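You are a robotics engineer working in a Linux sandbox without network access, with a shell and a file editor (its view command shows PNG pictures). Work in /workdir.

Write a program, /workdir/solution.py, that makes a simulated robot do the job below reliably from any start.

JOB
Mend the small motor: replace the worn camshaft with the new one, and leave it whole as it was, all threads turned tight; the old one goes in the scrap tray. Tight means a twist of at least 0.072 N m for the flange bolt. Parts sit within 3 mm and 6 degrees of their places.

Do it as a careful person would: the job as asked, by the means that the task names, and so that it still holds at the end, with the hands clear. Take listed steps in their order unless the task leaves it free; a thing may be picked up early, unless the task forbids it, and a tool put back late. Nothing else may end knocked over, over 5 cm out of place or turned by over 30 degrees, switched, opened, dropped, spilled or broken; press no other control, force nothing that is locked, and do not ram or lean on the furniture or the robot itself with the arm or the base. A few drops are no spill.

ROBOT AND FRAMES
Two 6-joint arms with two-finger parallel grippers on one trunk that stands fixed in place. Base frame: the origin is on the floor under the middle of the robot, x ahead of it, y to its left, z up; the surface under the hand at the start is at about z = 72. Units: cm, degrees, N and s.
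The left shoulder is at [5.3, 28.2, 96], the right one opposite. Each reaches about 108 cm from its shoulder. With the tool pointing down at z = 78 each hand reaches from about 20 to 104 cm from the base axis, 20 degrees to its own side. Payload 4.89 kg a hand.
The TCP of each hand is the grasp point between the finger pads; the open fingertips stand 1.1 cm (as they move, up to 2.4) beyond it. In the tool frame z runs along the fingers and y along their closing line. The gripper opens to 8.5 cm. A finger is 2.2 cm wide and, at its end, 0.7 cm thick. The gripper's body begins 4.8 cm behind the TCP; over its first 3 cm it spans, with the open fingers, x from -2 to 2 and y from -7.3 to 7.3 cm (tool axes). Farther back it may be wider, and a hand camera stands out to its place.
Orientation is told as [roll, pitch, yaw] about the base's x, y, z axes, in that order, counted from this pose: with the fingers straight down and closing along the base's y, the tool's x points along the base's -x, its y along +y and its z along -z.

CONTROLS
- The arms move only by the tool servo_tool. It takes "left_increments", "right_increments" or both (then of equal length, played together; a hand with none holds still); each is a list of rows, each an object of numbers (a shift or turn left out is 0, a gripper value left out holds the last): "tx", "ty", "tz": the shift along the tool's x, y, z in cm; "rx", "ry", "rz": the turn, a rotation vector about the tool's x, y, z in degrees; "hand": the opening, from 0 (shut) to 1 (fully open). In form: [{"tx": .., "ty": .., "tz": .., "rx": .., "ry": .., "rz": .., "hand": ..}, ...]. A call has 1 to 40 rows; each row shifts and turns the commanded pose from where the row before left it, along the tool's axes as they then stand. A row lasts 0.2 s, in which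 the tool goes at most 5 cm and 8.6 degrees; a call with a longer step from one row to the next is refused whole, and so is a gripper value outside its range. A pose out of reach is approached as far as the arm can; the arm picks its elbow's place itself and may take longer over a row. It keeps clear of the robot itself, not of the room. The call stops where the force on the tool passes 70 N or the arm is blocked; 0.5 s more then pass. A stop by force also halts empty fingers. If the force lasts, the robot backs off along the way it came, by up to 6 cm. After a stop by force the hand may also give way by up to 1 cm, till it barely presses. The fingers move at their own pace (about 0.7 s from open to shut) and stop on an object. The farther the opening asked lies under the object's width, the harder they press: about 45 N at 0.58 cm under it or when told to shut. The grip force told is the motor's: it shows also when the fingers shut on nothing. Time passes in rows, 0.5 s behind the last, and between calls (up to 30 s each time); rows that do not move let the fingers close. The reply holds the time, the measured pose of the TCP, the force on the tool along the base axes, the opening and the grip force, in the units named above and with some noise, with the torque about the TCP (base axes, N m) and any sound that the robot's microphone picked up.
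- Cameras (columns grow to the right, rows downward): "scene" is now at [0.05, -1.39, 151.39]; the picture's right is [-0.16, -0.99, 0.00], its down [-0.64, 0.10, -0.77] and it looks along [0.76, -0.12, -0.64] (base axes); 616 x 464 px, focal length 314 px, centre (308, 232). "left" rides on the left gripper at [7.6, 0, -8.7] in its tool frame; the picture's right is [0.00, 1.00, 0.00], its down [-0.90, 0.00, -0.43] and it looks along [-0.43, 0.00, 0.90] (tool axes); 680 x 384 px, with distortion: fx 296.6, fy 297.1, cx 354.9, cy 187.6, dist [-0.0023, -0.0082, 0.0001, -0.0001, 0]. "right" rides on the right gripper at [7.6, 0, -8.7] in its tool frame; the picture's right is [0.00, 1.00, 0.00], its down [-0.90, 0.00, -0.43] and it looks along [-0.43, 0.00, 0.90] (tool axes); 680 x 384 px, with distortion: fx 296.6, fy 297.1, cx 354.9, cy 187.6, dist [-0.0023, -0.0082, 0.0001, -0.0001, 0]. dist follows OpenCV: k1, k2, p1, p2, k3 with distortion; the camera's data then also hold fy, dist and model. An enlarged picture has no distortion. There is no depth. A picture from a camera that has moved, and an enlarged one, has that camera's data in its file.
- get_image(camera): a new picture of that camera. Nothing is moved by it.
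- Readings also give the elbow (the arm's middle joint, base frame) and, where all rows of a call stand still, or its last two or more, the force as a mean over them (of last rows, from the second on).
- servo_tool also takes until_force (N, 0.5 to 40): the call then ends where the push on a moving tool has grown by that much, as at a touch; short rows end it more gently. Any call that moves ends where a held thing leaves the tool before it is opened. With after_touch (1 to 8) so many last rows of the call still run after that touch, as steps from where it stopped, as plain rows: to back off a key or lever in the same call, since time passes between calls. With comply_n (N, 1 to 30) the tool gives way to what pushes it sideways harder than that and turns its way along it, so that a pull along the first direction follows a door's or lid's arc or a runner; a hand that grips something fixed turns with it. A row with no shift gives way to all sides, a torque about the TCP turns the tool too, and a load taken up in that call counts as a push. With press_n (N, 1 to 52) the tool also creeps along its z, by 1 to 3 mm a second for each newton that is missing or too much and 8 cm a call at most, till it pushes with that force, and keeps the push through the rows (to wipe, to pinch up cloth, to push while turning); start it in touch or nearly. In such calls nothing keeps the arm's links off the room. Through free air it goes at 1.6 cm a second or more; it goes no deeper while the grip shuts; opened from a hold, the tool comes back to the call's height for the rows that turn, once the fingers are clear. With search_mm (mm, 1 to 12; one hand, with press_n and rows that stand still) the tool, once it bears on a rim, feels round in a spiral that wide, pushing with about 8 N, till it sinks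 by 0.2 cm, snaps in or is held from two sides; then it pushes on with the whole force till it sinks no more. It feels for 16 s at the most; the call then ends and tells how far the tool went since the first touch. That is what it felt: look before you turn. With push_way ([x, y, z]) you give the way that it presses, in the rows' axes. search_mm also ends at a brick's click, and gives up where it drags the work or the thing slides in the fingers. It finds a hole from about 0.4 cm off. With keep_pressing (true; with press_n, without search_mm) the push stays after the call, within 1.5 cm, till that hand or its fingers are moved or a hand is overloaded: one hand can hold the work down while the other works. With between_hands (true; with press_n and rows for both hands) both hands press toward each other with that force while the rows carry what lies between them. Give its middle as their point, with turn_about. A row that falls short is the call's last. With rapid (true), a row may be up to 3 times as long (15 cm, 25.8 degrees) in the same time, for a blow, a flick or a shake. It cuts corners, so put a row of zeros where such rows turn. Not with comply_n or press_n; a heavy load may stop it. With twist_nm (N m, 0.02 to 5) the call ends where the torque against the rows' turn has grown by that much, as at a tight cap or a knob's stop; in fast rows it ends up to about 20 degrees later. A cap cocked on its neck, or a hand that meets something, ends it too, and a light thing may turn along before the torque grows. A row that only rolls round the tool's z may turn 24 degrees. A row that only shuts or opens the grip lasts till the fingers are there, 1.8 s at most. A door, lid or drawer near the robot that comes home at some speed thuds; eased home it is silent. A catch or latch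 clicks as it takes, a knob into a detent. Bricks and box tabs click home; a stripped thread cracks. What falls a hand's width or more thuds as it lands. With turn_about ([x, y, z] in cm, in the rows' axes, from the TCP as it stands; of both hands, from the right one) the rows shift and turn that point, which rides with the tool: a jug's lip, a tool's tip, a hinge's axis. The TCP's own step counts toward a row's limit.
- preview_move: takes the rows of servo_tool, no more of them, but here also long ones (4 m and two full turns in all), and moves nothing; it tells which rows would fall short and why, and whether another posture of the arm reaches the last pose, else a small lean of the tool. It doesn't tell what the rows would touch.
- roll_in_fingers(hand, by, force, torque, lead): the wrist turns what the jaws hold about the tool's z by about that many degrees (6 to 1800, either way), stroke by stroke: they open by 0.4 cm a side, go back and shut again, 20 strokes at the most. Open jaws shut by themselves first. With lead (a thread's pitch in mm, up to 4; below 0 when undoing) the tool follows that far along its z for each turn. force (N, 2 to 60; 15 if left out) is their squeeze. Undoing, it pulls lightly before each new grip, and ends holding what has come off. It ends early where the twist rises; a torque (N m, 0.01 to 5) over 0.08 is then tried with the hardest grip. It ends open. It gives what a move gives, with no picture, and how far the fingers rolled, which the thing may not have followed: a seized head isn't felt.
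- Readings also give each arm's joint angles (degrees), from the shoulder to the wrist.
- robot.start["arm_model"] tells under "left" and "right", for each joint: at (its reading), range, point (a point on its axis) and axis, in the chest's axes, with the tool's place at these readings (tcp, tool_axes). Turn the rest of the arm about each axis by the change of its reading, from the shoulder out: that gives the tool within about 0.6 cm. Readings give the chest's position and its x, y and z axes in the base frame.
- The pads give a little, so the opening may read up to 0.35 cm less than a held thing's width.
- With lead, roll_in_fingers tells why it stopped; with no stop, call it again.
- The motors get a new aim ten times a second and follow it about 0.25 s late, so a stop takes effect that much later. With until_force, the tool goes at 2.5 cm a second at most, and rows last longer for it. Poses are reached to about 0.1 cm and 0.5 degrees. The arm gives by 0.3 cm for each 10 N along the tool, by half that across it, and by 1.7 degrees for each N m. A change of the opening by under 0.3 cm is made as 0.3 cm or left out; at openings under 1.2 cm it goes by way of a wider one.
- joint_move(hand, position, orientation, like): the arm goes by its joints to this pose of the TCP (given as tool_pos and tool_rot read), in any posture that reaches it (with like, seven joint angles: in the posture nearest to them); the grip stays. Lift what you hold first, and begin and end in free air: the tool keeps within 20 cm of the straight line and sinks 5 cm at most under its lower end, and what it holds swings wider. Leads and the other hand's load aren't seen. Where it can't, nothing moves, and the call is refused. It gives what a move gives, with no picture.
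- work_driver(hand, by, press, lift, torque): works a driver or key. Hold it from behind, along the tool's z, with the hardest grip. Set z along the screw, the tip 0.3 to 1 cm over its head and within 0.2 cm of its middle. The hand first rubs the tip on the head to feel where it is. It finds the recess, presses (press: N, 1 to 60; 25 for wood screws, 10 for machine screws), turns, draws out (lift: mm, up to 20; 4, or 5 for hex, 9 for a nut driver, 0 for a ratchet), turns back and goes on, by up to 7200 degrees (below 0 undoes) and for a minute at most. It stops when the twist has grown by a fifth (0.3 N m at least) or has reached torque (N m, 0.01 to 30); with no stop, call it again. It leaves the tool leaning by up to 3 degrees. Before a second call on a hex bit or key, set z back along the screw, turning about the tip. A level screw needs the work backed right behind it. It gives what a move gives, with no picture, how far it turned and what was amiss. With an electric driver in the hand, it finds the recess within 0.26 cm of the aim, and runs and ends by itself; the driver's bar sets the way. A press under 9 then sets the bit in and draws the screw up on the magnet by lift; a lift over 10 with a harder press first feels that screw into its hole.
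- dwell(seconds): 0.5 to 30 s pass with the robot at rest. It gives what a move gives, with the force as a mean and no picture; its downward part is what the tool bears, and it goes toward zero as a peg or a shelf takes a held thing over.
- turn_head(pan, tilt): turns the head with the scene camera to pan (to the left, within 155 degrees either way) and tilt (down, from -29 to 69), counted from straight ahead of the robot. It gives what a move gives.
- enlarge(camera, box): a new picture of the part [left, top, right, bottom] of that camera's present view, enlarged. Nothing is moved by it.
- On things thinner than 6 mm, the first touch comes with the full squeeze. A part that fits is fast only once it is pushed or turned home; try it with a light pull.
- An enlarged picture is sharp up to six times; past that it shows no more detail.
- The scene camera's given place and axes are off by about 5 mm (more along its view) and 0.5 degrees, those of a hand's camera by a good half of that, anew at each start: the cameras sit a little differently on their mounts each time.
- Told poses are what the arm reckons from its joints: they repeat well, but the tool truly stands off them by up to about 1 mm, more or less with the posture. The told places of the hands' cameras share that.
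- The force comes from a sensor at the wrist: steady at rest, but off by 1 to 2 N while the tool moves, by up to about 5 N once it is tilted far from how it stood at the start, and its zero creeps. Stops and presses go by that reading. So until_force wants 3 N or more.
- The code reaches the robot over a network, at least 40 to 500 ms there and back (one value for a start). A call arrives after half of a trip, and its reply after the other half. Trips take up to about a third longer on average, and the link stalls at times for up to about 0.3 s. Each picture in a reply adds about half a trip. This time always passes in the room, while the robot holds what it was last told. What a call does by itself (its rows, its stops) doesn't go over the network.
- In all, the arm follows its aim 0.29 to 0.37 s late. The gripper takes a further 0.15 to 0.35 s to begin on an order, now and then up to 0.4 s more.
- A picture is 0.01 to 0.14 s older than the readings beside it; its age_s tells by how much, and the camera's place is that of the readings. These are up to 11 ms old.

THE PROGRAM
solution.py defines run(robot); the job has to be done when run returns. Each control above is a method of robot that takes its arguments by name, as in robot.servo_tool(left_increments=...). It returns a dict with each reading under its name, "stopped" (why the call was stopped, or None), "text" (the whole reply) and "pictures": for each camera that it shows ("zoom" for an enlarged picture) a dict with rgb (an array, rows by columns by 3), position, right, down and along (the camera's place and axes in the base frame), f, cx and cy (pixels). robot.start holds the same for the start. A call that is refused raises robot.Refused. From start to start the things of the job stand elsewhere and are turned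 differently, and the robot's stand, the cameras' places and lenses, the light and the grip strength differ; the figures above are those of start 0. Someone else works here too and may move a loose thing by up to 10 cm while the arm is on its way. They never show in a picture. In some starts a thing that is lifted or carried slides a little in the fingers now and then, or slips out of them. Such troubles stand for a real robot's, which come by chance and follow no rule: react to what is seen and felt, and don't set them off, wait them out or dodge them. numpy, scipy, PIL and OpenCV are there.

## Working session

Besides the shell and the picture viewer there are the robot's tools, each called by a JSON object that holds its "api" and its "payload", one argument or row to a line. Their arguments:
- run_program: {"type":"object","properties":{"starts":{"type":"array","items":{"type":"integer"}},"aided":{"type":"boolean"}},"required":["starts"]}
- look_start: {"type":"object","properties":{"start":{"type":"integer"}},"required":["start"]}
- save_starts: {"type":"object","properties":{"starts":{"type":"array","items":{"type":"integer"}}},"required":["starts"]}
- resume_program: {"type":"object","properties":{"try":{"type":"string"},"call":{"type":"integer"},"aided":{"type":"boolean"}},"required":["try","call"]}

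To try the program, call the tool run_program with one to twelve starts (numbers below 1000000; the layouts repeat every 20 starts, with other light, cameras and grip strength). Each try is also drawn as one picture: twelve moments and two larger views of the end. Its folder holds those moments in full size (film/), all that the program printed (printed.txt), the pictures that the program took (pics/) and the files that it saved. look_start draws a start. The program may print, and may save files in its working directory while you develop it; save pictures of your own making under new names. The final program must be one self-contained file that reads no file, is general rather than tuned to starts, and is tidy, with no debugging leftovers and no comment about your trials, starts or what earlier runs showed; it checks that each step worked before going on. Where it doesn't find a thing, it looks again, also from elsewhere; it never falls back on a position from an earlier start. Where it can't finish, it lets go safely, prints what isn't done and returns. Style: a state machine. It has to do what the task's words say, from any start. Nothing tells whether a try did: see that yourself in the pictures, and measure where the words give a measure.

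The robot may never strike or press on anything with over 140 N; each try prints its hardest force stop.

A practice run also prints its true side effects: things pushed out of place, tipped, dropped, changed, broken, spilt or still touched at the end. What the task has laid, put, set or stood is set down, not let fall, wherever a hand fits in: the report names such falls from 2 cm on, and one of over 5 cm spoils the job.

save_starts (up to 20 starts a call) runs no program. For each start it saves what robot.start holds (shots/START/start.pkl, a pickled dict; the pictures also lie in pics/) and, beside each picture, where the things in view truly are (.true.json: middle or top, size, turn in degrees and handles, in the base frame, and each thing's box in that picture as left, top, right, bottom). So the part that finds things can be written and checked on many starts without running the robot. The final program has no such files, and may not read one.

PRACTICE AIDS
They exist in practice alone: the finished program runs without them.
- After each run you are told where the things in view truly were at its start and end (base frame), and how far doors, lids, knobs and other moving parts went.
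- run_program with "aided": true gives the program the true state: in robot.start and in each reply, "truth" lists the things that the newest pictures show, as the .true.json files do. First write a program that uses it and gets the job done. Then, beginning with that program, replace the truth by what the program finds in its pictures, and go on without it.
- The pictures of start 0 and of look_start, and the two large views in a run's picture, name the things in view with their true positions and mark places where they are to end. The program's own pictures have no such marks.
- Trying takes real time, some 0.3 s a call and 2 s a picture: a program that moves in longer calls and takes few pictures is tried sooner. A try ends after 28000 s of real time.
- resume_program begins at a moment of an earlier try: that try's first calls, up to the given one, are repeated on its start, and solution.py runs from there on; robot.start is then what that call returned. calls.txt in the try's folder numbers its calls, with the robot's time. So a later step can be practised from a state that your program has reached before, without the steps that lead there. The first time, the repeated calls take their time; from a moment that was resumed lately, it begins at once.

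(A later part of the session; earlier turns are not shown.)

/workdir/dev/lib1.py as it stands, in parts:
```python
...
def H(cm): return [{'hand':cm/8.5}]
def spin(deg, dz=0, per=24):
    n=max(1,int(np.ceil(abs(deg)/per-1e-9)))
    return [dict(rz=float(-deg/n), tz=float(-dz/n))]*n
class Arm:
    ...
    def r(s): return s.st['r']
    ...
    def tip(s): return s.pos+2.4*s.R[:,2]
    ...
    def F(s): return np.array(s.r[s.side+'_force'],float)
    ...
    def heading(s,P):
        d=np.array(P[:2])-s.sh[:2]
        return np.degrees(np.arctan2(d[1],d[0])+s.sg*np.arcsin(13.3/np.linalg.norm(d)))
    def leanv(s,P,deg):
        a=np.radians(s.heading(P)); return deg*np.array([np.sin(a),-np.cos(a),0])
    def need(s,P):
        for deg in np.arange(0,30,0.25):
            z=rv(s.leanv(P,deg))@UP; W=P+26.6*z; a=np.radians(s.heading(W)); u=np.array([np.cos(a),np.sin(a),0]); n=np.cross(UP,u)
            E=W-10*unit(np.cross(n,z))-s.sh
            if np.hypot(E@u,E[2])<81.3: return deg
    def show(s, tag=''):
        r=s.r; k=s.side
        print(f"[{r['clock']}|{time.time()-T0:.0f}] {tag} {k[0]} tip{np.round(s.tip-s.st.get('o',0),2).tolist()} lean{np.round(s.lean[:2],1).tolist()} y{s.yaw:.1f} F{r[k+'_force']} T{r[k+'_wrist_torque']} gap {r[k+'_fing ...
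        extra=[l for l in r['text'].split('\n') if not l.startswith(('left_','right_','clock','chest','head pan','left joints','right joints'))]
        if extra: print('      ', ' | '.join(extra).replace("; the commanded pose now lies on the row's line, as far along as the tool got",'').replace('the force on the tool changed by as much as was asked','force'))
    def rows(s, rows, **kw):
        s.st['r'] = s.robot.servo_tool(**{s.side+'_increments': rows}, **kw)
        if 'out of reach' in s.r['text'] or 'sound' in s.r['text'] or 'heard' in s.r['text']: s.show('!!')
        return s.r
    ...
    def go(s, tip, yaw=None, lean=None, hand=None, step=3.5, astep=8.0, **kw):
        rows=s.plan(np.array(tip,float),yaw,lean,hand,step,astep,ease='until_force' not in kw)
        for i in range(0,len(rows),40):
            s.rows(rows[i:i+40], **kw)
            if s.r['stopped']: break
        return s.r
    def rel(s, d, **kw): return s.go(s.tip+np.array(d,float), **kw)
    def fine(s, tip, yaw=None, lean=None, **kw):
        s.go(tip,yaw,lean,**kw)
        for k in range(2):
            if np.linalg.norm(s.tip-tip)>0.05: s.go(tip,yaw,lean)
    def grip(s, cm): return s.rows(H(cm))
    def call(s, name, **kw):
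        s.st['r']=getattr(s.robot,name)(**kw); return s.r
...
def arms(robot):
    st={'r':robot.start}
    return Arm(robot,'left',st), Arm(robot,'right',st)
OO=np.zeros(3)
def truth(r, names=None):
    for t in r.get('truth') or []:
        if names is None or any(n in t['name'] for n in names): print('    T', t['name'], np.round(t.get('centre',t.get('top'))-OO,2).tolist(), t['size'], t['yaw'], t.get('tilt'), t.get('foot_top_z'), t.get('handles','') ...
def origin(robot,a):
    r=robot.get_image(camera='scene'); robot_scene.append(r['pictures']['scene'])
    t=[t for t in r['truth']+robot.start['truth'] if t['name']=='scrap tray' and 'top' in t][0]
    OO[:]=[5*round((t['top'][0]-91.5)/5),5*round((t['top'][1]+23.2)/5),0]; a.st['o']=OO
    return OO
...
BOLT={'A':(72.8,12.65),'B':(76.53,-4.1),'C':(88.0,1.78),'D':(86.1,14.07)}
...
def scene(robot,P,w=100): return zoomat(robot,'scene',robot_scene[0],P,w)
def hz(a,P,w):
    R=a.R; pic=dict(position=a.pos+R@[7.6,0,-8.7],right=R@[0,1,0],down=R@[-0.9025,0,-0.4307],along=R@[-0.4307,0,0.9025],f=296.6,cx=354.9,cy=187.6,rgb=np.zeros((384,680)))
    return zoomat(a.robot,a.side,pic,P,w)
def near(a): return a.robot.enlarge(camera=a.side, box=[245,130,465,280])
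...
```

View /workdir/tmp/a.png

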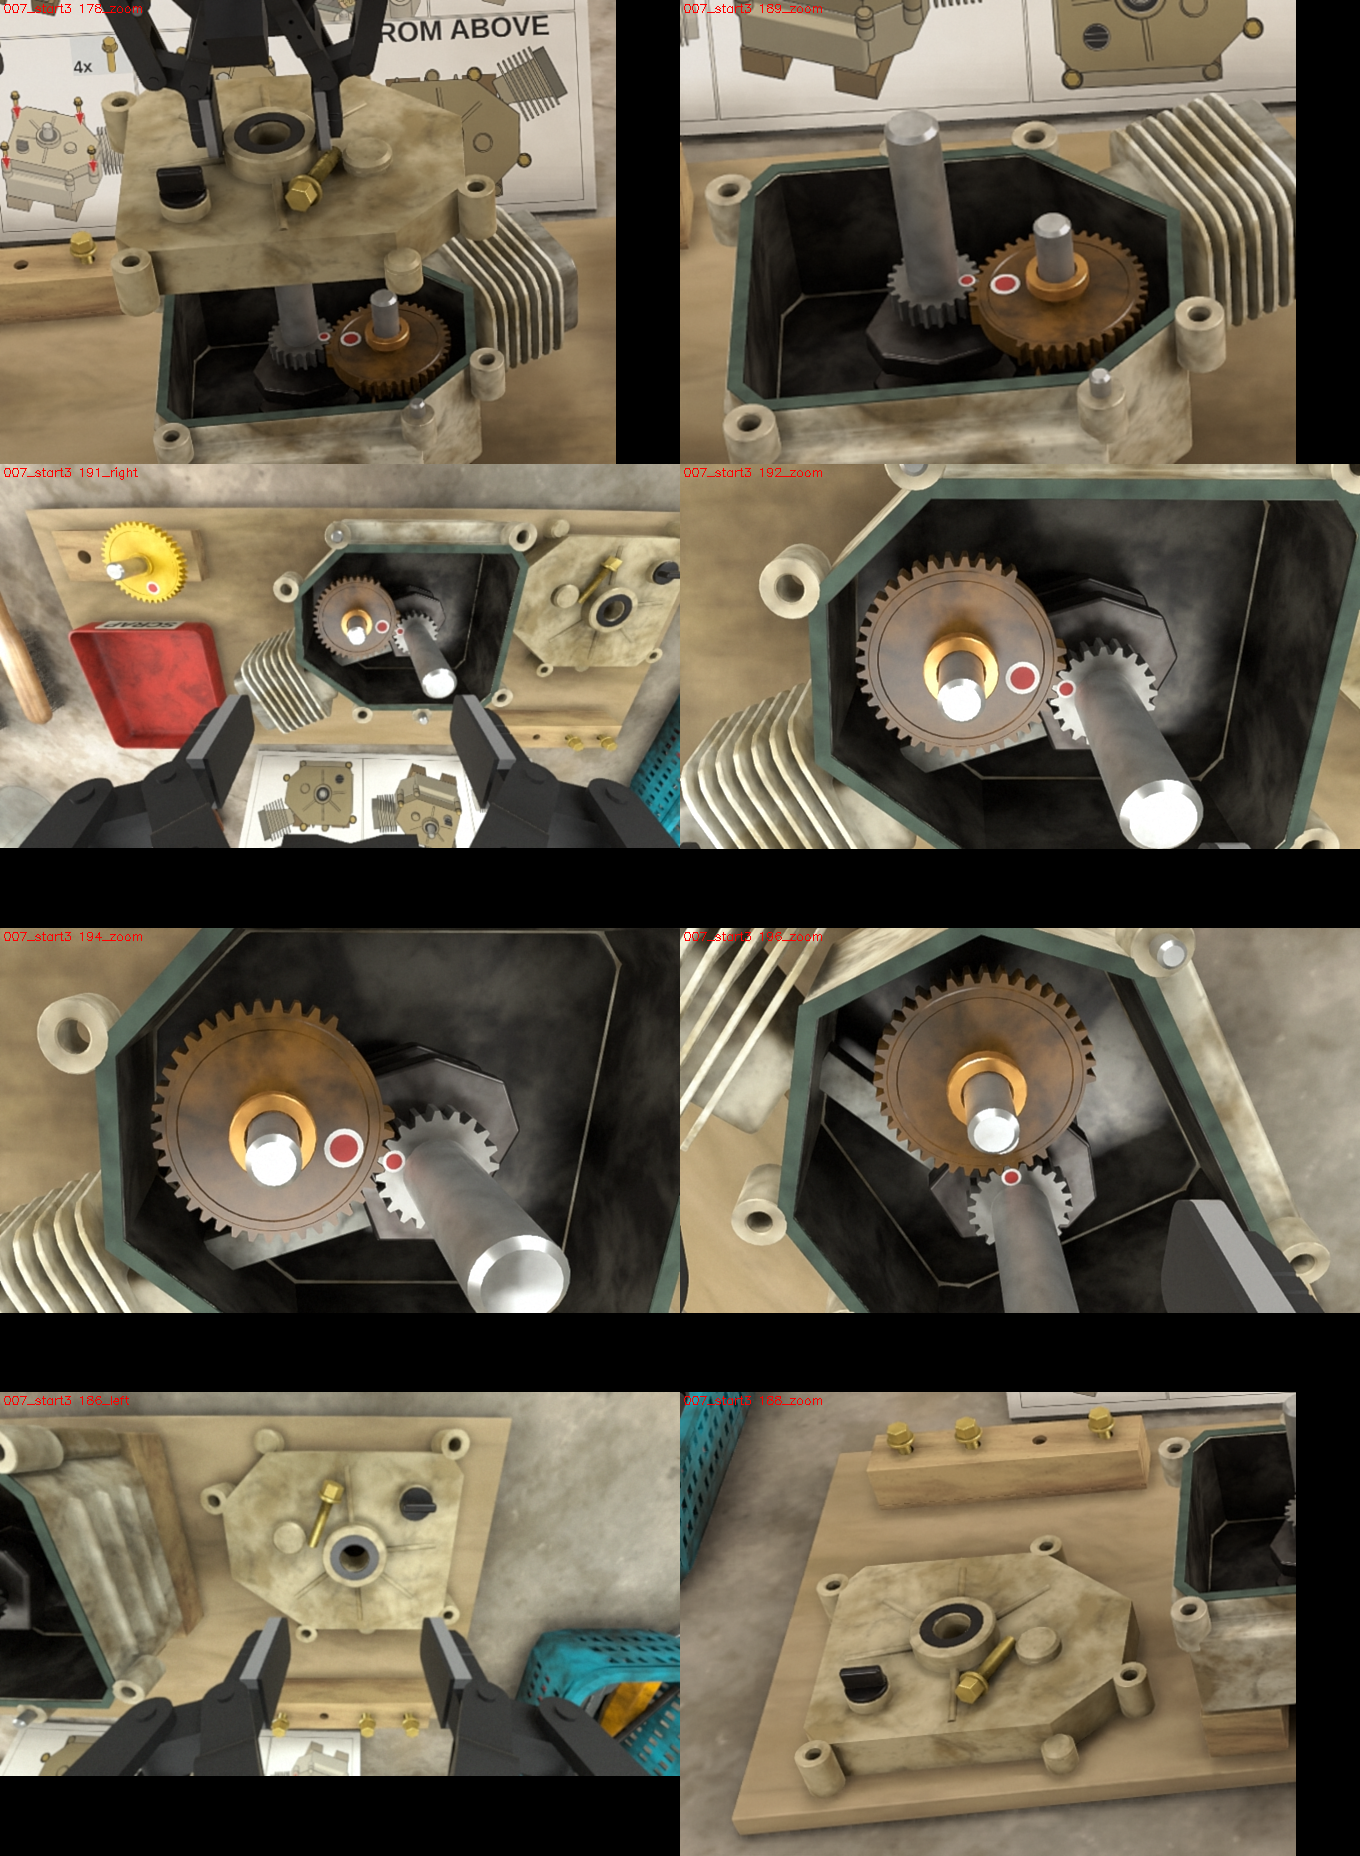

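```bash
cd /workdir; cat > dev/e6.py <<'EOF'
import builtins, traceback
LOG=None
def print(*a): 
    builtins.print(*a,file=LOG); LOG.flush()
def tn(a,name):
    for t in a.r.get('truth') or []:
        if name in t['name'] and 'centre' in t and (name!='bolt' or np.linalg.norm(t['centre']-a.tip)<4):
            print('       ',name,np.round(t['centre']-OO,2).tolist(),'inhand',np.round(a.R.T@(t['centre']-a.tip),2).tolist(),'yaw',t['yaw'],'rel',round((t['yaw']-a.yaw+180)%360-180),'tilt',t['tilt'])
def S(a,tag,name=None):
    a.show(tag)
    if name: tn(a,name)
class Lost(Exception): pass
def held(a,w):
    if abs(a.gap-w)>0.25 or a.r[a.side+'_grasp_force']<5:
        a.show('LOST'); a.call('dwell',seconds=2); truth(a.robot.get_image(camera=a.side),['bolt','cam','collar','cover']); truth(scene(a.robot,OO+[82,5,78],260),['bolt','cam','collar','cover']); raise Lost()
def auto(a,P,yaw=None,**kw):
    P=np.array(P,float); a.go(P,yaw,a.leanv(P,a.need(P)),**kw)
    if a.r['stopped']: a.show('STOP')
def calib(a,o):
    for yaw in (0,110,-110):
        if yaw: a.rows(spin(yaw-a.wrist)+[{}]*2)
        else: auto(a,o+[80.3,6,97],a.heading(o+[80.3,6,97]),hand=8.5); a.rows([{}])
        a.show('calib'); a.robot.get_image(camera=a.side)
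    a.rows(spin(-a.wrist)); a.go(o+[80.3,6,92.8],hand=0); a.rel([0,0,-1.5],step=0.1,until_force=3); a.show('touch top'); a.rel([0,0,6],hand=2.2)
def unscrew(a,P):
    auto(a,P+[-2,0,9],-30,hand=2.4)
    ln=a.leanv(P,a.need(P+[0,0,1.2]))
    auto(a,P+[0,0,2],-30); near(a)
    a.fine(P,-30,ln); S(a,'at','bolt')
    a.rows(spin(-60*np.floor((a.wrist+170)/60)))
    a.rows(H(0)+spin(150-a.wrist,(150-a.wrist)/360*0.125))
    for k in range(12):
        if k>6:
            a.rows([{'tz':-0.3}]); a.show('pull %d'%k); free=a.F[2]>-2.5
            a.rows([{'tz':0.3}])
            if free: break
        a.rows(H(2.0)+spin(-300)+H(0.6)+spin(300,0.104))
    a.rows(H(2.0)+spin(-180)+H(0.6)+spin(180-a.wrist)); S(a,'free','bolt')
def insert(a,z,name,mm=4,f=5):
    a.go([*a.tip[:2],z-0.5],step=0.3,until_force=f); S(a,'in',name)
    if a.tip[2]>z+1.0:
        a.rows([{}]*3,press_n=8,search_mm=mm); S(a,'search',name)
        a.go([*a.tip[:2],z-0.5],step=0.3,until_force=f); S(a,'in',name)
def screw(a):
    for k in range(11):
        a.rows(H(2.0)+spin(60*np.floor((170-a.wrist)/60))+H(0))
        a.rows(spin(-150-a.wrist,(-150-a.wrist)/360*0.125),twist_nm=0.14); S(a,'in %d'%k,'bolt')
        if a.r['stopped']: break
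    for k in range(3):
        a.rows([{'rz':2},{},{},{}]); S(a,'more','bolt')
    a.grip(2.2)
def job(robot):
    L,R=arms(robot); o=origin(robot,L); scene(robot,o+[84,3,78],250); scene(robot,o+[80,5,86],100)
    B={k:np.array([*v,88.0])+o for k,v in BOLT.items()}
    RK={k:o+[97.5,33.0-4.167*i,76.9] for i,k in enumerate('ADCB')}
    L.go(o+[70,32,102]); calib(R,o); R.go(o+[76,-20,98],0,0,hand=8.5); robot.get_image(camera='right'); R.go(o+[66,-30,100]); calib(L,o)
    deg={k:max(L.need(B[k]+[0,0,5.5]),L.need(RK[k]+[0,0,5.2])) for k in B}
    for k in 'ADCB':
        P=B[k]; Q=RK[k]; print('== out',k)
        unscrew(L,P)
        L.grip(2.0); L.fine(np.r_[P[:2],88.7],None,L.leanv(P,deg[k])); L.grip(0); S(L,'regrip','bolt'); near(L)
        L.go(P+[0,0,5.5],step=0.5,until_force=8); S(L,'lift','bolt'); held(L,1.2); near(L)
        auto(L,P+[-1,0,9.5]); held(L,1.2)
        M=np.r_[Q[:2]-[9,0],97.5]; auto(L,M,L.heading(M)); S(L,'mid','bolt'); held(L,1.2)
        L.fine(Q+[0,0,5.2],L.heading(Q),L.leanv(Q,deg[k])); S(L,'over','bolt'); held(L,1.2); near(L); robot.get_image(camera='left')
        insert(L,78.2,'bolt')
        L.grip(2.2); L.rel([0,0,3]); auto(L,M)
    print('== cover')
    P=o+[80.3,6.0,87.9]; K=o+[82,28.5,76.6]
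    L.go(P+[0,0,8],0,0,hand=8.5); robot.get_image(camera='left')
    L.fine(P+[0,0,0.15],0,0,hand=6); L.grip(0); S(L,'gripped','cover'); robot.get_image(camera='left'); zc=L.tip[2]
    L.rel([0,0,8.5],step=0.4,until_force=14); S(L,'lift','cover'); held(L,4.8); robot.get_image(camera='left')
    L.go([*K[:2],L.tip[2]],step=2.5); S(L,'carried','cover'); held(L,4.8)
    L.go(K+[0,0,2],step=2.5); S(L,'low','cover'); held(L,4.8)
    L.rel([0,0,-4],step=0.25,until_force=8); S(L,'down','cover'); L.grip(6); L.rel([0,0,8],hand=8.5); robot.get_image(camera='left'); L.rel([0,0,13]); L.go(P+[0,0,8]); robot.get_image(camera='left'); L.go(o+[70,32,100])
    print('== collar'); scene(robot,o+[80,4,85],80)
    C=o+[79.1,1.2,84.8]; G=o+[64,-12,72.1]
    auto(R,C+[0,0,11],0); robot.get_image(camera='right'); hz(R,C+[0,2,0],200)
    R.fine(C+[0,0,4],76,0,hand=3.6); near(R); robot.get_image(camera='right')
    R.fine(C,76,0); R.grip(1.9); S(R,'gripped','collar'); near(R)
    R.rel([0,0,4],step=0.4,until_force=8); S(R,'lift','collar'); held(R,2.4); near(R)
    R.rel([0,0,4]); R.go([*G[:2],R.tip[2]],0); S(R,'carried','collar'); held(R,2.4); R.go(G+[0,0,1]); held(R,2.4)
    R.rel([0,0,-2],step=0.15,until_force=3); S(R,'down','collar'); R.grip(3.6); R.rel([0,0,4]); near(R); R.rel([0,0,18])
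    print('== worn')
    R.go(C+[0,0,9],76,0,hand=2.6); R.fine(C+[0,0,4]); near(R); R.fine(C+[0,0,0.6]); R.grip(0); S(R,'gripped','worn')
    R.rel([0,0,9],step=0.4,until_force=12); R.call('dwell',seconds=0.5); S(R,'lift','worn'); held(R,1.2); robot.get_image(camera='right'); scene(robot,o+[80,4,88],80)
    T=o+[91.5,-26,80]
    auto(R,o+[84,-22,95],0); S(R,'carried','worn'); held(R,1.2)
    R.go(T+[-2,0,10],-90,np.array([55,0,0])); S(R,'tilted','worn'); held(R,1.2); R.go(T+[0,0,1.5])
    R.rel([0,0,-4],step=0.2,until_force=3); S(R,'down','worn'); robot.get_image(camera='scene'); R.grip(3.5); S(R,'open','worn')
    R.go(R.tip-R.R[:,2]*4); R.rel([-3,0,8]); S(R,'away','worn'); auto(R,o+[86,-22,92],0,hand=8.5); robot.get_image(camera='right'); scene(robot,o+[88,-22,76],110)
    auto(R,C+[3,0,11],0); hz(R,C+[0,1,-3],200)
    print('== new')
    N=o+[75.5,-17.5,81.2]
    auto(R,N+[0,0,14],-60); R.fine(N+[0,0,4],-150,0,hand=2.6); robot.get_image(camera='right'); near(R)
    R.fine(N); R.grip(0); S(R,'gripped','new'); near(R)
    R.rel([0,0,4],step=0.4,until_force=12); S(R,'lift','new'); held(R,1.2); R.rel([0,0,9.5]); held(R,1.2)
    R.fine(C+[0,0,9.9],-84,0); S(R,'over','new'); held(R,1.2); near(R); robot.get_image(camera='right'); scene(robot,o+[80,4,88],80)
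    R.fine(C+[0,0,4.5]); insert(R,85.4,'new'); near(R); R.grip(2.6); R.rel([0,0,10]); S(R,'released','new')
    auto(R,C+[0,0,11],0,hand=8.5); hz(R,C+[0,2,0],200)
    print('== collar on')
    R.go(G+[0,0,22],0,0); r=robot.get_image(camera='right'); truth(r,['collar'])
    G=np.r_[[t for t in r['truth'] if 'collar' in t['name']][0]['centre'][:2],72.12]
    R.go(G+[0,0,3],0,hand=3.6); near(R); R.fine(G); R.grip(1.9); S(R,'gripped','collar')
    R.rel([0,0,21]); S(R,'lift','collar'); held(R,2.4); R.go(C+[0,0,8],76); held(R,2.4); R.fine(C+[0,0,3.5]); S(R,'over','collar'); held(R,2.4); near(R)
    insert(R,84.8,'collar',3,4); R.grip(3.6); R.rel([0,0,10]); S(R,'released','collar'); tn(R,'new')
    auto(R,C+[0,0,11],0,hand=8.5); hz(R,C+[0,2,0],200); R.go(o+[66,-30,100])
    print('== cover on')
    L.go(K+[0,0,20],0,0); L.go(K+[0,0,8]); r=robot.get_image(camera='left'); truth(r,['cover'])
    K=np.r_[np.array([t for t in r['truth'] if 'cover' in t['name']][0]['centre'][:2])+[-0.1,1.0],76.6]
    L.fine(K+[0,0,0.15],0,0,hand=6); L.grip(0); S(L,'gripped','cover')
    L.rel([0,0,19.6],step=2.5); S(L,'lift','cover'); held(L,4.8)
    L.fine(P+[0,0,8.4],0,0,step=2.5); S(L,'over','cover'); held(L,4.8); robot.get_image(camera='left')
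    L.go(P-[0,0,0.5],step=0.25,until_force=8); S(L,'in','cover')
    if L.tip[2]>zc+0.15:
        L.rows([{}]*3,press_n=10,search_mm=3); S(L,'search','cover')
        L.go([*L.tip[:2],87.4],step=0.25,until_force=8); S(L,'in','cover')
    L.grip(6); L.rel([0,0,8],hand=8.5); S(L,'released','cover'); robot.get_image(camera='left'); scene(robot,o+[80,5,86],100)
    for k in 'CABD':
        P=B[k]; Q=RK[k]; print('== in',k)
        M=np.r_[Q[:2]-[9,0],97.5]; auto(L,M,L.heading(M),hand=2.4)
        L.fine(Q+[0,0,3.3],L.heading(Q),L.leanv(Q,deg[k])); near(L); S(L,'above','bolt')
        L.fine(Q+[0,0,1.3]); L.grip(0); S(L,'gripped','bolt')
        L.go(Q+[0,0,5.2],step=0.5,until_force=8); S(L,'lift','bolt'); held(L,1.2)
        auto(L,M); held(L,1.2); auto(L,P+[-1,0,9.5],L.heading(P)); held(L,1.2)
        L.fine(P+[0,0,4.8],L.heading(P),L.leanv(P,deg[k])); S(L,'over','bolt'); held(L,1.2); near(L)
        insert(L,88.75,'bolt')
        L.grip(2.0); L.fine(P+[0,0,0.75],None,L.leanv(P,L.need(P+[0,0,1.2])))
        screw(L); L.rows(spin(-L.wrist,1.5)); near(L); auto(L,P+[-2,0,9.5])
    L.go(o+[70,32,102],0,0); truth(scene(robot,o+[80,5,86],100),['bolt','cover'])
def run(robot):
    global LOG
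    LOG=open('log.txt','w')
    try: job(robot)
    except Lost: builtins.print('lost')
    except Exception: builtins.print(traceback.format_exc()[-500:])
EOF
cat dev/lib1.py dev/e6.py > solution.py; python3 -c "import solution"
```

```text
(no output)
```

{"api": "run_program", "payload": {
  "starts": [0,1,4,5,6,7,8,9,10,14,15,19],
  "aided": true
}}

```text
start 0: the program ran to its end; ended at 847 s after 339 calls; force stops 0; side effects: none; picture: runs/008_start0/film.png
truly, at the start (base frame, cm): new camshaft middle [75.5, -17.5, 78.7], turned 10.0 degrees; side cover middle [80.4, 5.0, 87.4], turned -90.0 degrees; flange bolt middle [72.8, 12.6, 86.1], turned -90.0 degrees; flange bolt middle [76.5, -4.1, 86.1], turned -90.0 degrees; flange bolt middle [86.1, 14.1, 86.1], turned -90.0 degrees; scrap tray top [91.5, -23.2, 73.9], turned -90.0 degrees; small motor middle [81.5, 2.4, 82.7], turned -90.0 degrees
truly, at the end (base frame, cm): side cover middle [80.4, 5.0, 87.4], turned -90.0 degrees; flange bolt middle [97.5, 33.0, 76.3], turned -177.0 degrees; flange bolt middle [88.0, 1.8, 86.1], turned 147.0 degrees; flange bolt middle [97.5, 28.8, 76.3], turned -180.0 degrees; worn camshaft middle [91.6, -23.1, 76.5], turned -96.0 degrees; scrap tray top [91.5, -23.2, 73.9], turned -90.0 degrees; small motor middle [81.5, 2.4, 82.7], turned -90.0 degrees; engine board middle [86.5, 3.0, 74.4], turned -90.0 degrees; scrap tray middle [91.5, -23.2, 75.1], turned -90.0 degrees; camshaft leaflet middle [119.4, -2.9, 85.3], turned -86.0 degrees; wire brush middle [84.0, -40.0, 74.0], turned -6.0 degrees; scrubbing brush middle [93.7, -53.0, 76.2], turned 5.0 degrees
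 auto(L,P+[-2,0,9.5])
              ~~~~~~^^^^^^^^^^^^^^^^^^^^
  File "solution.py", line 59, in rows
    s.st['r'] = s.robot.servo_tool(**{s.side+'_increments': rows}, **kw)
                ~~~~~~~~~~~~~~~~~~^^^^^^^^^^^^^^^^^^^^^^^^^^^^^^^^^^^^^^
           ~~~~~~~~~~~~^^
Refused: row 1 steps farther than a row can; nothing moved

start 1: the program ran to its end; ended at 731 s after 334 calls; force stops 0; side effects: none; picture: runs/008_start1/film.png
truly, at the start (base frame, cm): new camshaft middle [65.5, -12.5, 78.7], turned 10.0 degrees; side cover middle [70.4, 10.0, 87.4], turned -90.0 degrees; flange bolt middle [62.8, 17.6, 86.1], turned -90.0 degrees; flange bolt middle [66.5, 0.9, 86.1], turned -90.0 degrees; flange bolt middle [78.0, 6.8, 86.1], turned -90.0 degrees; flange bolt middle [76.1, 19.1, 86.1], turned -90.0 degrees; scrap tray top [81.5, -18.2, 73.9], turned -90.0 degrees; small motor middle [71.5, 7.4, 82.7], turned -90.0 degrees; wire brush middle [74.0, -35.0, 74.0], turned -6.0 degrees; scrap tray middle [81.5, -18.2, 75.1], turned -90.0 degrees; engine board middle [76.5, 8.0, 74.4], turned -90.0 degrees; scrubbing brush middle [83.7, -48.0, 76.2], turned 5.0 degrees
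truly, at the end (base frame, cm): side cover middle [70.4, 10.0, 87.4], turned -90.0 degrees; flange bolt middle [87.4, 37.9, 76.3], turned -174.0 degrees; flange bolt middle [78.0, 6.8, 86.1], turned 150.0 degrees; flange bolt middle [87.5, 33.8, 76.3], turned -176.0 degrees; worn camshaft middle [81.6, -18.2, 76.5], turned -91.0 degrees; scrap tray top [81.5, -18.2, 73.9], turned -90.0 degrees; small motor middle [71.5, 7.4, 82.7], turned -90.0 degrees; engine board middle [76.5, 8.0, 74.4], turned -90.0 degrees; scrap tray middle [81.5, -18.2, 75.1], turned -90.0 degrees; camshaft leaflet middle [107.5, 10.1, 85.3], turned -94.0 degrees; wire brush middle [74.0, -35.0, 74.0], turned -6.0 degrees; flat screwdriver middle [112.7, -20.9, 73.4], turned 11.0 degrees; scrubbing brush middle [83.7, -48.0, 76.2], turned 5.0 degrees
 auto(L,P+[-2,0,9.5])
              ~~~~~~^^^^^^^^^^^^^^^^^^^^
  File "solution.py", line 59, in rows
    s.st['r'] = s.robot.servo_tool(**{s.side+'_increments': rows}, **kw)
                ~~~~~~~~~~~~~~~~~~^^^^^^^^^^^^^^^^^^^^^^^^^^^^^^^^^^^^^^
           ~~~~~~~~~~~~^^
Refused: row 1 steps farther than a row can; nothing moved

start 4: the program ran to its end; ended at 771 s after 336 calls; force stops 0; side effects: none; picture: runs/008_start4/film.png
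truly, at the start (base frame, cm): new camshaft middle [70.5, -17.5, 78.7], turned 10.0 degrees; side cover middle [75.4, 5.0, 87.4], turned -90.0 degrees; flange bolt middle [67.8, 12.6, 86.1], turned -90.0 degrees; flange bolt middle [71.5, -4.1, 86.1], turned -90.0 degrees; flange bolt middle [83.0, 1.8, 86.1], turned -90.0 degrees; flange bolt middle [81.1, 14.1, 86.1], turned -90.0 degrees; scrap tray top [86.5, -23.2, 73.9], turned -90.0 degrees; wire brush middle [79.0, -40.0, 74.0], turned -6.0 degrees; scrap tray middle [86.5, -23.2, 75.1], turned -90.0 degrees; scrubbing brush middle [88.7, -53.0, 76.2], turned 5.0 degrees; small motor middle [76.5, 2.4, 82.7], turned -90.0 degrees
truly, at the end (base frame, cm): side cover middle [75.4, 5.0, 87.4], turned -90.0 degrees; flange bolt middle [92.5, 33.0, 76.3], turned -177.0 degrees; flange bolt middle [83.0, 1.8, 86.1], turned 146.0 degrees; flange bolt middle [92.4, 28.9, 76.3], turned 180.0 degrees; worn camshaft middle [85.6, -23.2, 76.5], turned -50.0 degrees; scrap tray top [86.5, -23.2, 73.9], turned -90.0 degrees; small motor middle [76.5, 2.5, 82.7], turned -90.0 degrees; engine board middle [81.5, 3.0, 74.4], turned -90.0 degrees; scrap tray middle [86.5, -23.2, 75.1], turned -90.0 degrees; camshaft leaflet middle [114.5, -0.3, 85.3], turned -75.0 degrees; wire brush middle [79.0, -40.0, 74.0], turned -6.0 degrees; scrubbing brush middle [88.7, -53.0, 76.2], turned 5.0 degrees
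 auto(L,P+[-2,0,9.5])
              ~~~~~~^^^^^^^^^^^^^^^^^^^^
  File "solution.py", line 59, in rows
    s.st['r'] = s.robot.servo_tool(**{s.side+'_increments': rows}, **kw)
                ~~~~~~~~~~~~~~~~~~^^^^^^^^^^^^^^^^^^^^^^^^^^^^^^^^^^^^^^
           ~~~~~~~~~~~~^^
Refused: row 1 steps farther than a row can; nothing moved

start 5: the program ran to its end; ended at 632 s after 266 calls; force stops 0; side effects: none; picture: runs/008_start5/film.png
truly, at the start (base frame, cm): new camshaft middle [70.5, -17.5, 78.7], turned 10.0 degrees; side cover middle [75.4, 5.0, 87.4], turned -90.0 degrees; flange bolt middle [67.8, 12.6, 86.1], turned -90.0 degrees; flange bolt middle [71.5, -4.1, 86.1], turned -90.0 degrees; flange bolt middle [81.1, 14.1, 86.1], turned -90.0 degrees; scrap tray top [86.5, -23.2, 73.9], turned -90.0 degrees; wire brush middle [79.0, -40.0, 74.0], turned -6.0 degrees; scrap tray middle [86.5, -23.2, 75.1], turned -90.0 degrees; small motor middle [76.5, 2.4, 82.7], turned -90.0 degrees
truly, at the end (base frame, cm): new camshaft middle [74.1, 1.2, 82.9], turned 77.0 degrees; thrust collar middle [56.5, -3.8, 72.3], turned -175.0 degrees; side cover middle [77.0, 27.5, 76.1], turned -90.0 degrees; flange bolt middle [92.5, 33.0, 76.3], turned -177.0 degrees; flange bolt middle [92.5, 20.5, 76.3], turned 175.0 degrees; flange bolt middle [92.5, 24.6, 76.3], turned 178.0 degrees; flange bolt middle [92.5, 28.8, 76.3], turned 180.0 degrees; worn camshaft middle [86.5, -23.1, 76.5], turned -85.0 degrees; scrap tray top [86.5, -23.2, 73.9], turned -90.0 degrees; small motor middle [76.5, 2.4, 82.7], turned -90.0 degrees; engine board middle [81.5, 3.0, 74.4], turned -90.0 degrees; scrap tray middle [86.5, -23.2, 75.1], turned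 -90.0 degrees; wire brush middle [79.0, -40.0, 74.0], turned -6.0 degrees; 12 mm tee wrench middle [97.8, 53.2, 78.2], turned -92.0 degrees; spanner middle [97.2, 49.9, 77.8], turned 178.0 degrees
lost

start 6: the program ran to its end; ended at 158 s after 62 calls; force stops 0; side effects: none; picture: runs/008_start6/film.png
truly, at the start (base frame, cm): new camshaft middle [70.5, -17.5, 78.7], turned 10.0 degrees; side cover middle [75.4, 5.0, 87.4], turned -90.0 degrees; flange bolt middle [67.8, 12.6, 86.1], turned -90.0 degrees; flange bolt middle [83.0, 1.8, 86.1], turned -90.0 degrees; flange bolt middle [81.1, 14.1, 86.1], turned -90.0 degrees; scrap tray top [86.5, -23.2, 73.9], turned -90.0 degrees; small motor middle [76.5, 2.4, 82.7], turned -90.0 degrees
truly, at the end (base frame, cm): new camshaft middle [70.5, -17.5, 78.7], turned 10.0 degrees; side cover middle [75.4, 5.0, 87.4], turned -90.0 degrees; flange bolt middle [86.3, 33.1, 75.9], turned -177.0 degrees; flange bolt middle [71.5, -4.1, 86.1], turned -90.0 degrees; flange bolt middle [83.0, 1.8, 86.1], turned -90.0 degrees; flange bolt middle [81.1, 14.1, 86.1], turned -90.0 degrees; scrap tray top [86.5, -23.2, 73.9], turned -90.0 degrees; spanner middle [97.2, 49.9, 77.8], turned 178.0 degrees; pliers middle [97.3, 49.4, 73.8], turned 2.0 degrees; 12 mm tee wrench middle [97.8, 53.2, 78.2], turned -92.0 degrees; spanner middle [95.8, 51.9, 74.7], turned -13.0 degrees; spanner middle [102.3, 48.0, 72.8], turned 2.0 degrees; tool basket middle [97.2, 53.9, 76.2], turned -90.0 degrees; black screwdriver middle [97.5, 54.4, 74.0], turned 171.0 degrees; spanner middle [97.8, 55.7, 72.8], turned -180.0 degrees; small screwdriver middle [97.1, 57.8, 74.3], turned 1.0 degrees
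lost

start 7: the program ran to its end; ended at 776 s after 332 calls; force stops 0; side effects: none; picture: runs/008_start7/film.png
truly, at the start (base frame, cm): new camshaft middle [70.5, -17.5, 78.7], turned 10.0 degrees; side cover middle [75.4, 5.0, 87.4], turned -90.0 degrees; flange bolt middle [67.8, 12.7, 86.1], turned -90.0 degrees; flange bolt middle [71.5, -4.1, 86.1], turned -90.0 degrees; flange bolt middle [83.0, 1.8, 86.1], turned -90.0 degrees; scrap tray top [86.5, -23.2, 73.9], turned -90.0 degrees; wire brush middle [79.0, -40.0, 74.0], turned -6.0 degrees; small motor middle [76.5, 2.4, 82.7], turned -90.0 degrees; scrap tray middle [86.5, -23.2, 75.1], turned -90.0 degrees; scrubbing brush middle [88.7, -53.0, 76.2], turned 5.0 degrees; engine board middle [81.5, 3.0, 74.4], turned -90.0 degrees
truly, at the end (base frame, cm): side cover middle [75.4, 5.0, 87.4], turned -90.0 degrees; flange bolt middle [92.6, 32.9, 76.3], turned -177.0 degrees; flange bolt middle [83.0, 1.8, 86.1], turned 145.0 degrees; flange bolt middle [92.4, 28.8, 76.3], turned -180.0 degrees; worn camshaft middle [86.4, -23.0, 76.5], turned -86.0 degrees; scrap tray top [86.5, -23.2, 73.9], turned -90.0 degrees; small motor middle [76.5, 2.4, 82.7], turned -90.0 degrees; engine board middle [81.5, 3.0, 74.4], turned -90.0 degrees; scrap tray middle [86.5, -23.2, 75.1], turned -90.0 degrees; camshaft leaflet middle [113.6, 8.3, 85.3], turned -104.0 degrees; wire brush middle [79.0, -40.0, 74.0], turned -6.0 degrees; scrubbing brush middle [88.7, -53.0, 76.2], turned 5.0 degrees
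 auto(L,P+[-2,0,9.5])
              ~~~~~~^^^^^^^^^^^^^^^^^^^^
  File "solution.py", line 59, in rows
    s.st['r'] = s.robot.servo_tool(**{s.side+'_increments': rows}, **kw)
                ~~~~~~~~~~~~~~~~~~^^^^^^^^^^^^^^^^^^^^^^^^^^^^^^^^^^^^^^
           ~~~~~~~~~~~~^^
Refused: row 1 steps farther than a row can; nothing moved

start 8: the program ran to its end; ended at 472 s after 182 calls; force stops 0; side effects: none; picture: runs/008_start8/film.png
truly, at the start (base frame, cm): new camshaft middle [70.5, -17.5, 78.7], turned 10.0 degrees; side cover middle [75.4, 5.0, 87.4], turned -90.0 degrees; flange bolt middle [67.8, 12.6, 86.1], turned -90.0 degrees; flange bolt middle [71.5, -4.1, 86.1], turned -90.0 degrees; flange bolt middle [83.0, 1.8, 86.1], turned -90.0 degrees; flange bolt middle [81.1, 14.1, 86.1], turned -90.0 degrees; scrap tray top [86.5, -23.2, 73.9], turned -90.0 degrees; small motor middle [76.5, 2.4, 82.7], turned -90.0 degrees; wire brush middle [79.0, -40.0, 74.0], turned -6.0 degrees
truly, at the end (base frame, cm): new camshaft middle [70.5, -17.5, 78.7], turned 10.0 degrees; thrust collar middle [74.1, 1.2, 85.0], turned -90.0 degrees; side cover middle [76.6, 27.9, 76.1], turned -86.0 degrees; flange bolt middle [92.5, 33.0, 76.3], turned -177.0 degrees; flange bolt middle [92.5, 20.4, 76.3], turned 175.0 degrees; flange bolt middle [92.5, 24.7, 76.3], turned 177.0 degrees; flange bolt middle [92.5, 28.9, 76.3], turned 180.0 degrees; worn camshaft middle [74.1, 1.2, 82.9], turned 76.0 degrees; scrap tray top [86.5, -23.2, 73.9], turned -90.0 degrees; small motor middle [76.5, 2.4, 82.7], turned -90.0 degrees; 12 mm tee wrench middle [97.8, 53.2, 78.2], turned -92.0 degrees; spanner middle [97.2, 49.9, 77.8], turned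 178.0 degrees; engine board middle [81.5, 3.0, 74.4], turned -90.0 degrees; wire brush middle [79.0, -40.0, 74.0], turned -6.0 degrees; pliers middle [97.3, 49.4, 73.8], turned 2.0 degrees; scrap tray middle [86.5, -23.2, 75.1], turned -90.0 degrees
lost

start 9: the program ran to its end; ended at 721 s after 331 calls; force stops 0; side effects: none; picture: runs/008_start9/film.png
truly, at the start (base frame, cm): new camshaft middle [70.5, -17.5, 78.7], turned 10.0 degrees; side cover middle [75.4, 5.0, 87.4], turned -90.0 degrees; flange bolt middle [67.8, 12.6, 86.1], turned -90.0 degrees; flange bolt middle [71.5, -4.1, 86.1], turned -90.0 degrees; flange bolt middle [83.0, 1.8, 86.1], turned -90.0 degrees; flange bolt middle [81.1, 14.1, 86.1], turned -90.0 degrees; scrap tray top [86.5, -23.2, 73.9], turned -90.0 degrees; small motor middle [76.5, 2.4, 82.7], turned -90.0 degrees; 12 mm tee wrench middle [97.8, 53.2, 78.2], turned -92.0 degrees; spanner middle [97.2, 49.9, 77.8], turned 178.0 degrees; wire brush middle [79.0, -40.0, 74.0], turned -6.0 degrees; engine board middle [81.5, 3.0, 74.4], turned -90.0 degrees; pliers middle [97.3, 49.4, 73.8], turned 2.0 degrees
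truly, at the end (base frame, cm): side cover middle [75.4, 5.0, 87.4], turned -90.0 degrees; flange bolt middle [92.5, 33.0, 76.3], turned -177.0 degrees; flange bolt middle [83.0, 1.8, 86.1], turned 144.0 degrees; flange bolt middle [92.5, 28.8, 76.3], turned -180.0 degrees; worn camshaft middle [86.4, -23.0, 76.5], turned -88.0 degrees; scrap tray top [86.5, -23.2, 73.9], turned -90.0 degrees; small motor middle [76.5, 2.4, 82.7], turned -90.0 degrees; engine board middle [81.5, 3.0, 74.4], turned -90.0 degrees; camshaft leaflet middle [109.7, 7.7, 85.3], turned -88.0 degrees; scrap tray middle [86.5, -23.2, 75.1], turned -90.0 degrees; wire brush middle [79.0, -40.0, 74.0], turned -6.0 degrees; flat screwdriver middle [119.1, -21.9, 73.4], turned 15.0 degrees; scrubbing brush middle [88.7, -53.0, 76.2], turned 5.0 degrees
 auto(L,P+[-2,0,9.5])
              ~~~~~~^^^^^^^^^^^^^^^^^^^^
  File "solution.py", line 59, in rows
    s.st['r'] = s.robot.servo_tool(**{s.side+'_increments': rows}, **kw)
                ~~~~~~~~~~~~~~~~~~^^^^^^^^^^^^^^^^^^^^^^^^^^^^^^^^^^^^^^
           ~~~~~~~~~~~~^^
Refused: row 1 steps farther than a row can; nothing moved

start 10: the program ran to its end; ended at 584 s after 276 calls; force stops 0; side effects: none; picture: runs/008_start10/film.png
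truly, at the start (base frame, cm): new camshaft middle [65.5, -12.5, 78.7], turned 10.0 degrees; side cover middle [70.4, 10.0, 87.4], turned -90.0 degrees; flange bolt middle [62.8, 17.7, 86.1], turned -90.0 degrees; flange bolt middle [66.5, 0.9, 86.1], turned -90.0 degrees; flange bolt middle [78.0, 6.8, 86.1], turned -90.0 degrees; flange bolt middle [76.1, 19.1, 86.1], turned -90.0 degrees; scrap tray top [81.5, -18.2, 73.9], turned -90.0 degrees; small motor middle [71.5, 7.4, 82.7], turned -90.0 degrees
truly, at the end (base frame, cm): new camshaft middle [69.1, 6.2, 82.9], turned 76.0 degrees; thrust collar middle [54.6, 3.0, 72.3], turned -160.0 degrees; side cover middle [72.0, 32.4, 76.1], turned -90.0 degrees; flange bolt middle [87.5, 37.9, 76.3], turned -174.0 degrees; flange bolt middle [87.5, 25.5, 76.3], turned 177.0 degrees; flange bolt middle [87.6, 29.6, 76.3], turned -179.0 degrees; flange bolt middle [87.4, 33.8, 76.3], turned -176.0 degrees; worn camshaft middle [81.4, -18.0, 76.5], turned -86.0 degrees; scrap tray top [81.5, -18.2, 73.9], turned -90.0 degrees; small motor middle [71.5, 7.4, 82.7], turned -90.0 degrees; engine board middle [76.5, 8.0, 74.4], turned -90.0 degrees; scrap tray middle [81.5, -18.2, 75.1], turned -90.0 degrees; wire brush middle [74.0, -35.0, 74.0], turned -6.0 degrees; 12 mm tee wrench middle [92.7, 58.2, 78.2], turned -92.0 degrees; spanner middle [92.2, 55.0, 77.8], turned 178.0 degrees
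lost

start 14: the program ran to its end; ended at 842 s after 329 calls; force stops 0; side effects: none; picture: runs/008_start14/film.png
truly, at the start (base frame, cm): new camshaft middle [75.5, -17.5, 78.7], turned 10.0 degrees; side cover middle [80.4, 5.0, 87.4], turned -90.0 degrees; flange bolt middle [72.8, 12.6, 86.1], turned -90.0 degrees; flange bolt middle [76.5, -4.1, 86.1], turned -90.0 degrees; flange bolt middle [88.0, 1.8, 86.1], turned -90.0 degrees; flange bolt middle [86.1, 14.1, 86.1], turned -90.0 degrees; scrap tray top [91.5, -23.2, 73.9], turned -90.0 degrees
truly, at the end (base frame, cm): side cover middle [80.4, 5.0, 87.4], turned -90.0 degrees; flange bolt middle [97.4, 33.0, 76.3], turned -177.0 degrees; flange bolt middle [88.0, 1.8, 86.1], turned 87.0 degrees; flange bolt middle [97.6, 28.9, 76.3], turned -180.0 degrees; worn camshaft middle [91.5, -23.2, 76.5], turned -84.0 degrees; scrap tray top [91.5, -23.2, 73.9], turned -90.0 degrees; small motor middle [81.5, 2.4, 82.7], turned -90.0 degrees; engine board middle [86.5, 3.0, 74.4], turned -90.0 degrees; camshaft leaflet middle [116.2, 3.0, 85.3], turned -85.0 degrees; scrap tray middle [91.5, -23.2, 75.1], turned -90.0 degrees; wire brush middle [84.0, -40.0, 74.0], turned -6.0 degrees; scrubbing brush middle [93.7, -53.0, 76.2], turned 5.0 degrees
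 auto(L,P+[-2,0,9.5])
              ~~~~~~^^^^^^^^^^^^^^^^^^^^
  File "solution.py", line 59, in rows
    s.st['r'] = s.robot.servo_tool(**{s.side+'_increments': rows}, **kw)
                ~~~~~~~~~~~~~~~~~~^^^^^^^^^^^^^^^^^^^^^^^^^^^^^^^^^^^^^^
           ~~~~~~~~~~~~^^
Refused: row 1 steps farther than a row can; nothing moved

start 15: the program ran to its end; ended at 473 s after 183 calls; force stops 0; side effects: none; picture: runs/008_start15/film.png
truly, at the start (base frame, cm): new camshaft middle [70.5, -22.5, 78.7], turned 10.0 degrees; side cover middle [75.4, 0.0, 87.4], turned -90.0 degrees; flange bolt middle [67.8, 7.6, 86.1], turned -90.0 degrees; flange bolt middle [71.5, -9.1, 86.1], turned -90.0 degrees; flange bolt middle [83.0, -3.2, 86.1], turned -90.0 degrees; flange bolt middle [81.1, 9.1, 86.1], turned -90.0 degrees; scrap tray top [86.5, -28.2, 73.9], turned -90.0 degrees; scrap tray middle [86.5, -28.2, 75.1], turned -90.0 degrees; wire brush middle [79.0, -45.0, 74.0], turned -6.0 degrees; small motor middle [76.5, -2.6, 82.7], turned -90.0 degrees
truly, at the end (base frame, cm): new camshaft middle [70.5, -22.5, 78.7], turned 10.0 degrees; thrust collar middle [74.1, -3.8, 85.0], turned -90.0 degrees; side cover middle [77.0, 22.5, 76.1], turned -90.0 degrees; flange bolt middle [92.6, 15.5, 76.3], turned 171.0 degrees; flange bolt middle [92.4, 19.7, 76.3], turned 174.0 degrees; flange bolt middle [92.5, 23.8, 76.3], turned 177.0 degrees; worn camshaft middle [74.1, -3.8, 82.9], turned 76.0 degrees; scrap tray top [86.5, -28.2, 73.9], turned -90.0 degrees; small motor middle [76.5, -2.6, 82.7], turned -90.0 degrees; engine board middle [81.5, -2.0, 74.4], turned -90.0 degrees; pliers middle [97.3, 44.4, 73.8], turned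 2.0 degrees; spanner middle [97.2, 44.9, 77.8], turned 178.0 degrees; 12 mm tee wrench middle [97.8, 48.2, 78.2], turned -92.0 degrees; spanner middle [95.8, 46.9, 74.7], turned -13.0 degrees; spanner middle [96.8, 47.3, 72.8], turned -2.0 degrees; tool basket middle [97.2, 48.9, 76.2], turned -90.0 degrees
lost

start 19: the program ran to its end; ended at 589 s after 268 calls; force stops 0; side effects: none; picture: runs/008_start19/film.png
truly, at the start (base frame, cm): new camshaft middle [65.5, -22.5, 78.7], turned 10.0 degrees; side cover middle [70.4, 0.0, 87.4], turned -90.0 degrees; flange bolt middle [62.8, 7.6, 86.1], turned -90.0 degrees; flange bolt middle [66.5, -9.1, 86.1], turned -90.0 degrees; flange bolt middle [78.0, -3.2, 86.1], turned -90.0 degrees; flange bolt middle [76.1, 9.1, 86.1], turned -90.0 degrees; scrap tray top [81.5, -28.2, 73.9], turned -90.0 degrees; small motor middle [71.5, -2.6, 82.7], turned -90.0 degrees; wire brush middle [74.0, -45.0, 74.0], turned -6.0 degrees; scrap tray middle [81.5, -28.2, 75.1], turned -90.0 degrees; engine board middle [76.5, -2.0, 74.4], turned -90.0 degrees; scrubbing brush middle [83.7, -58.0, 76.2], turned 5.0 degrees
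truly, at the end (base frame, cm): new camshaft middle [69.1, -3.8, 82.9], turned 76.0 degrees; thrust collar middle [44.7, -16.2, 72.3], turned -173.0 degrees; side cover middle [72.2, 22.5, 76.1], turned -90.0 degrees; flange bolt middle [87.4, 28.1, 76.3], turned 180.0 degrees; flange bolt middle [87.6, 15.5, 76.3], turned 171.0 degrees; flange bolt middle [87.5, 19.7, 76.3], turned 174.0 degrees; flange bolt middle [87.5, 23.8, 76.3], turned 177.0 degrees; worn camshaft middle [81.5, -28.1, 76.5], turned -93.0 degrees; scrap tray top [81.5, -28.2, 73.9], turned -90.0 degrees; small motor middle [71.5, -2.6, 82.7], turned -90.0 degrees; engine board middle [76.5, -2.0, 74.4], turned -90.0 degrees; scrap tray middle [81.5, -28.2, 75.1], turned -90.0 degrees; wire brush middle [74.0, -45.0, 74.0], turned -6.0 degrees; 12 mm tee wrench middle [92.8, 48.2, 78.2], turned -92.0 degrees; spanner middle [92.2, 44.9, 77.8], turned 178.0 degrees
lost
```

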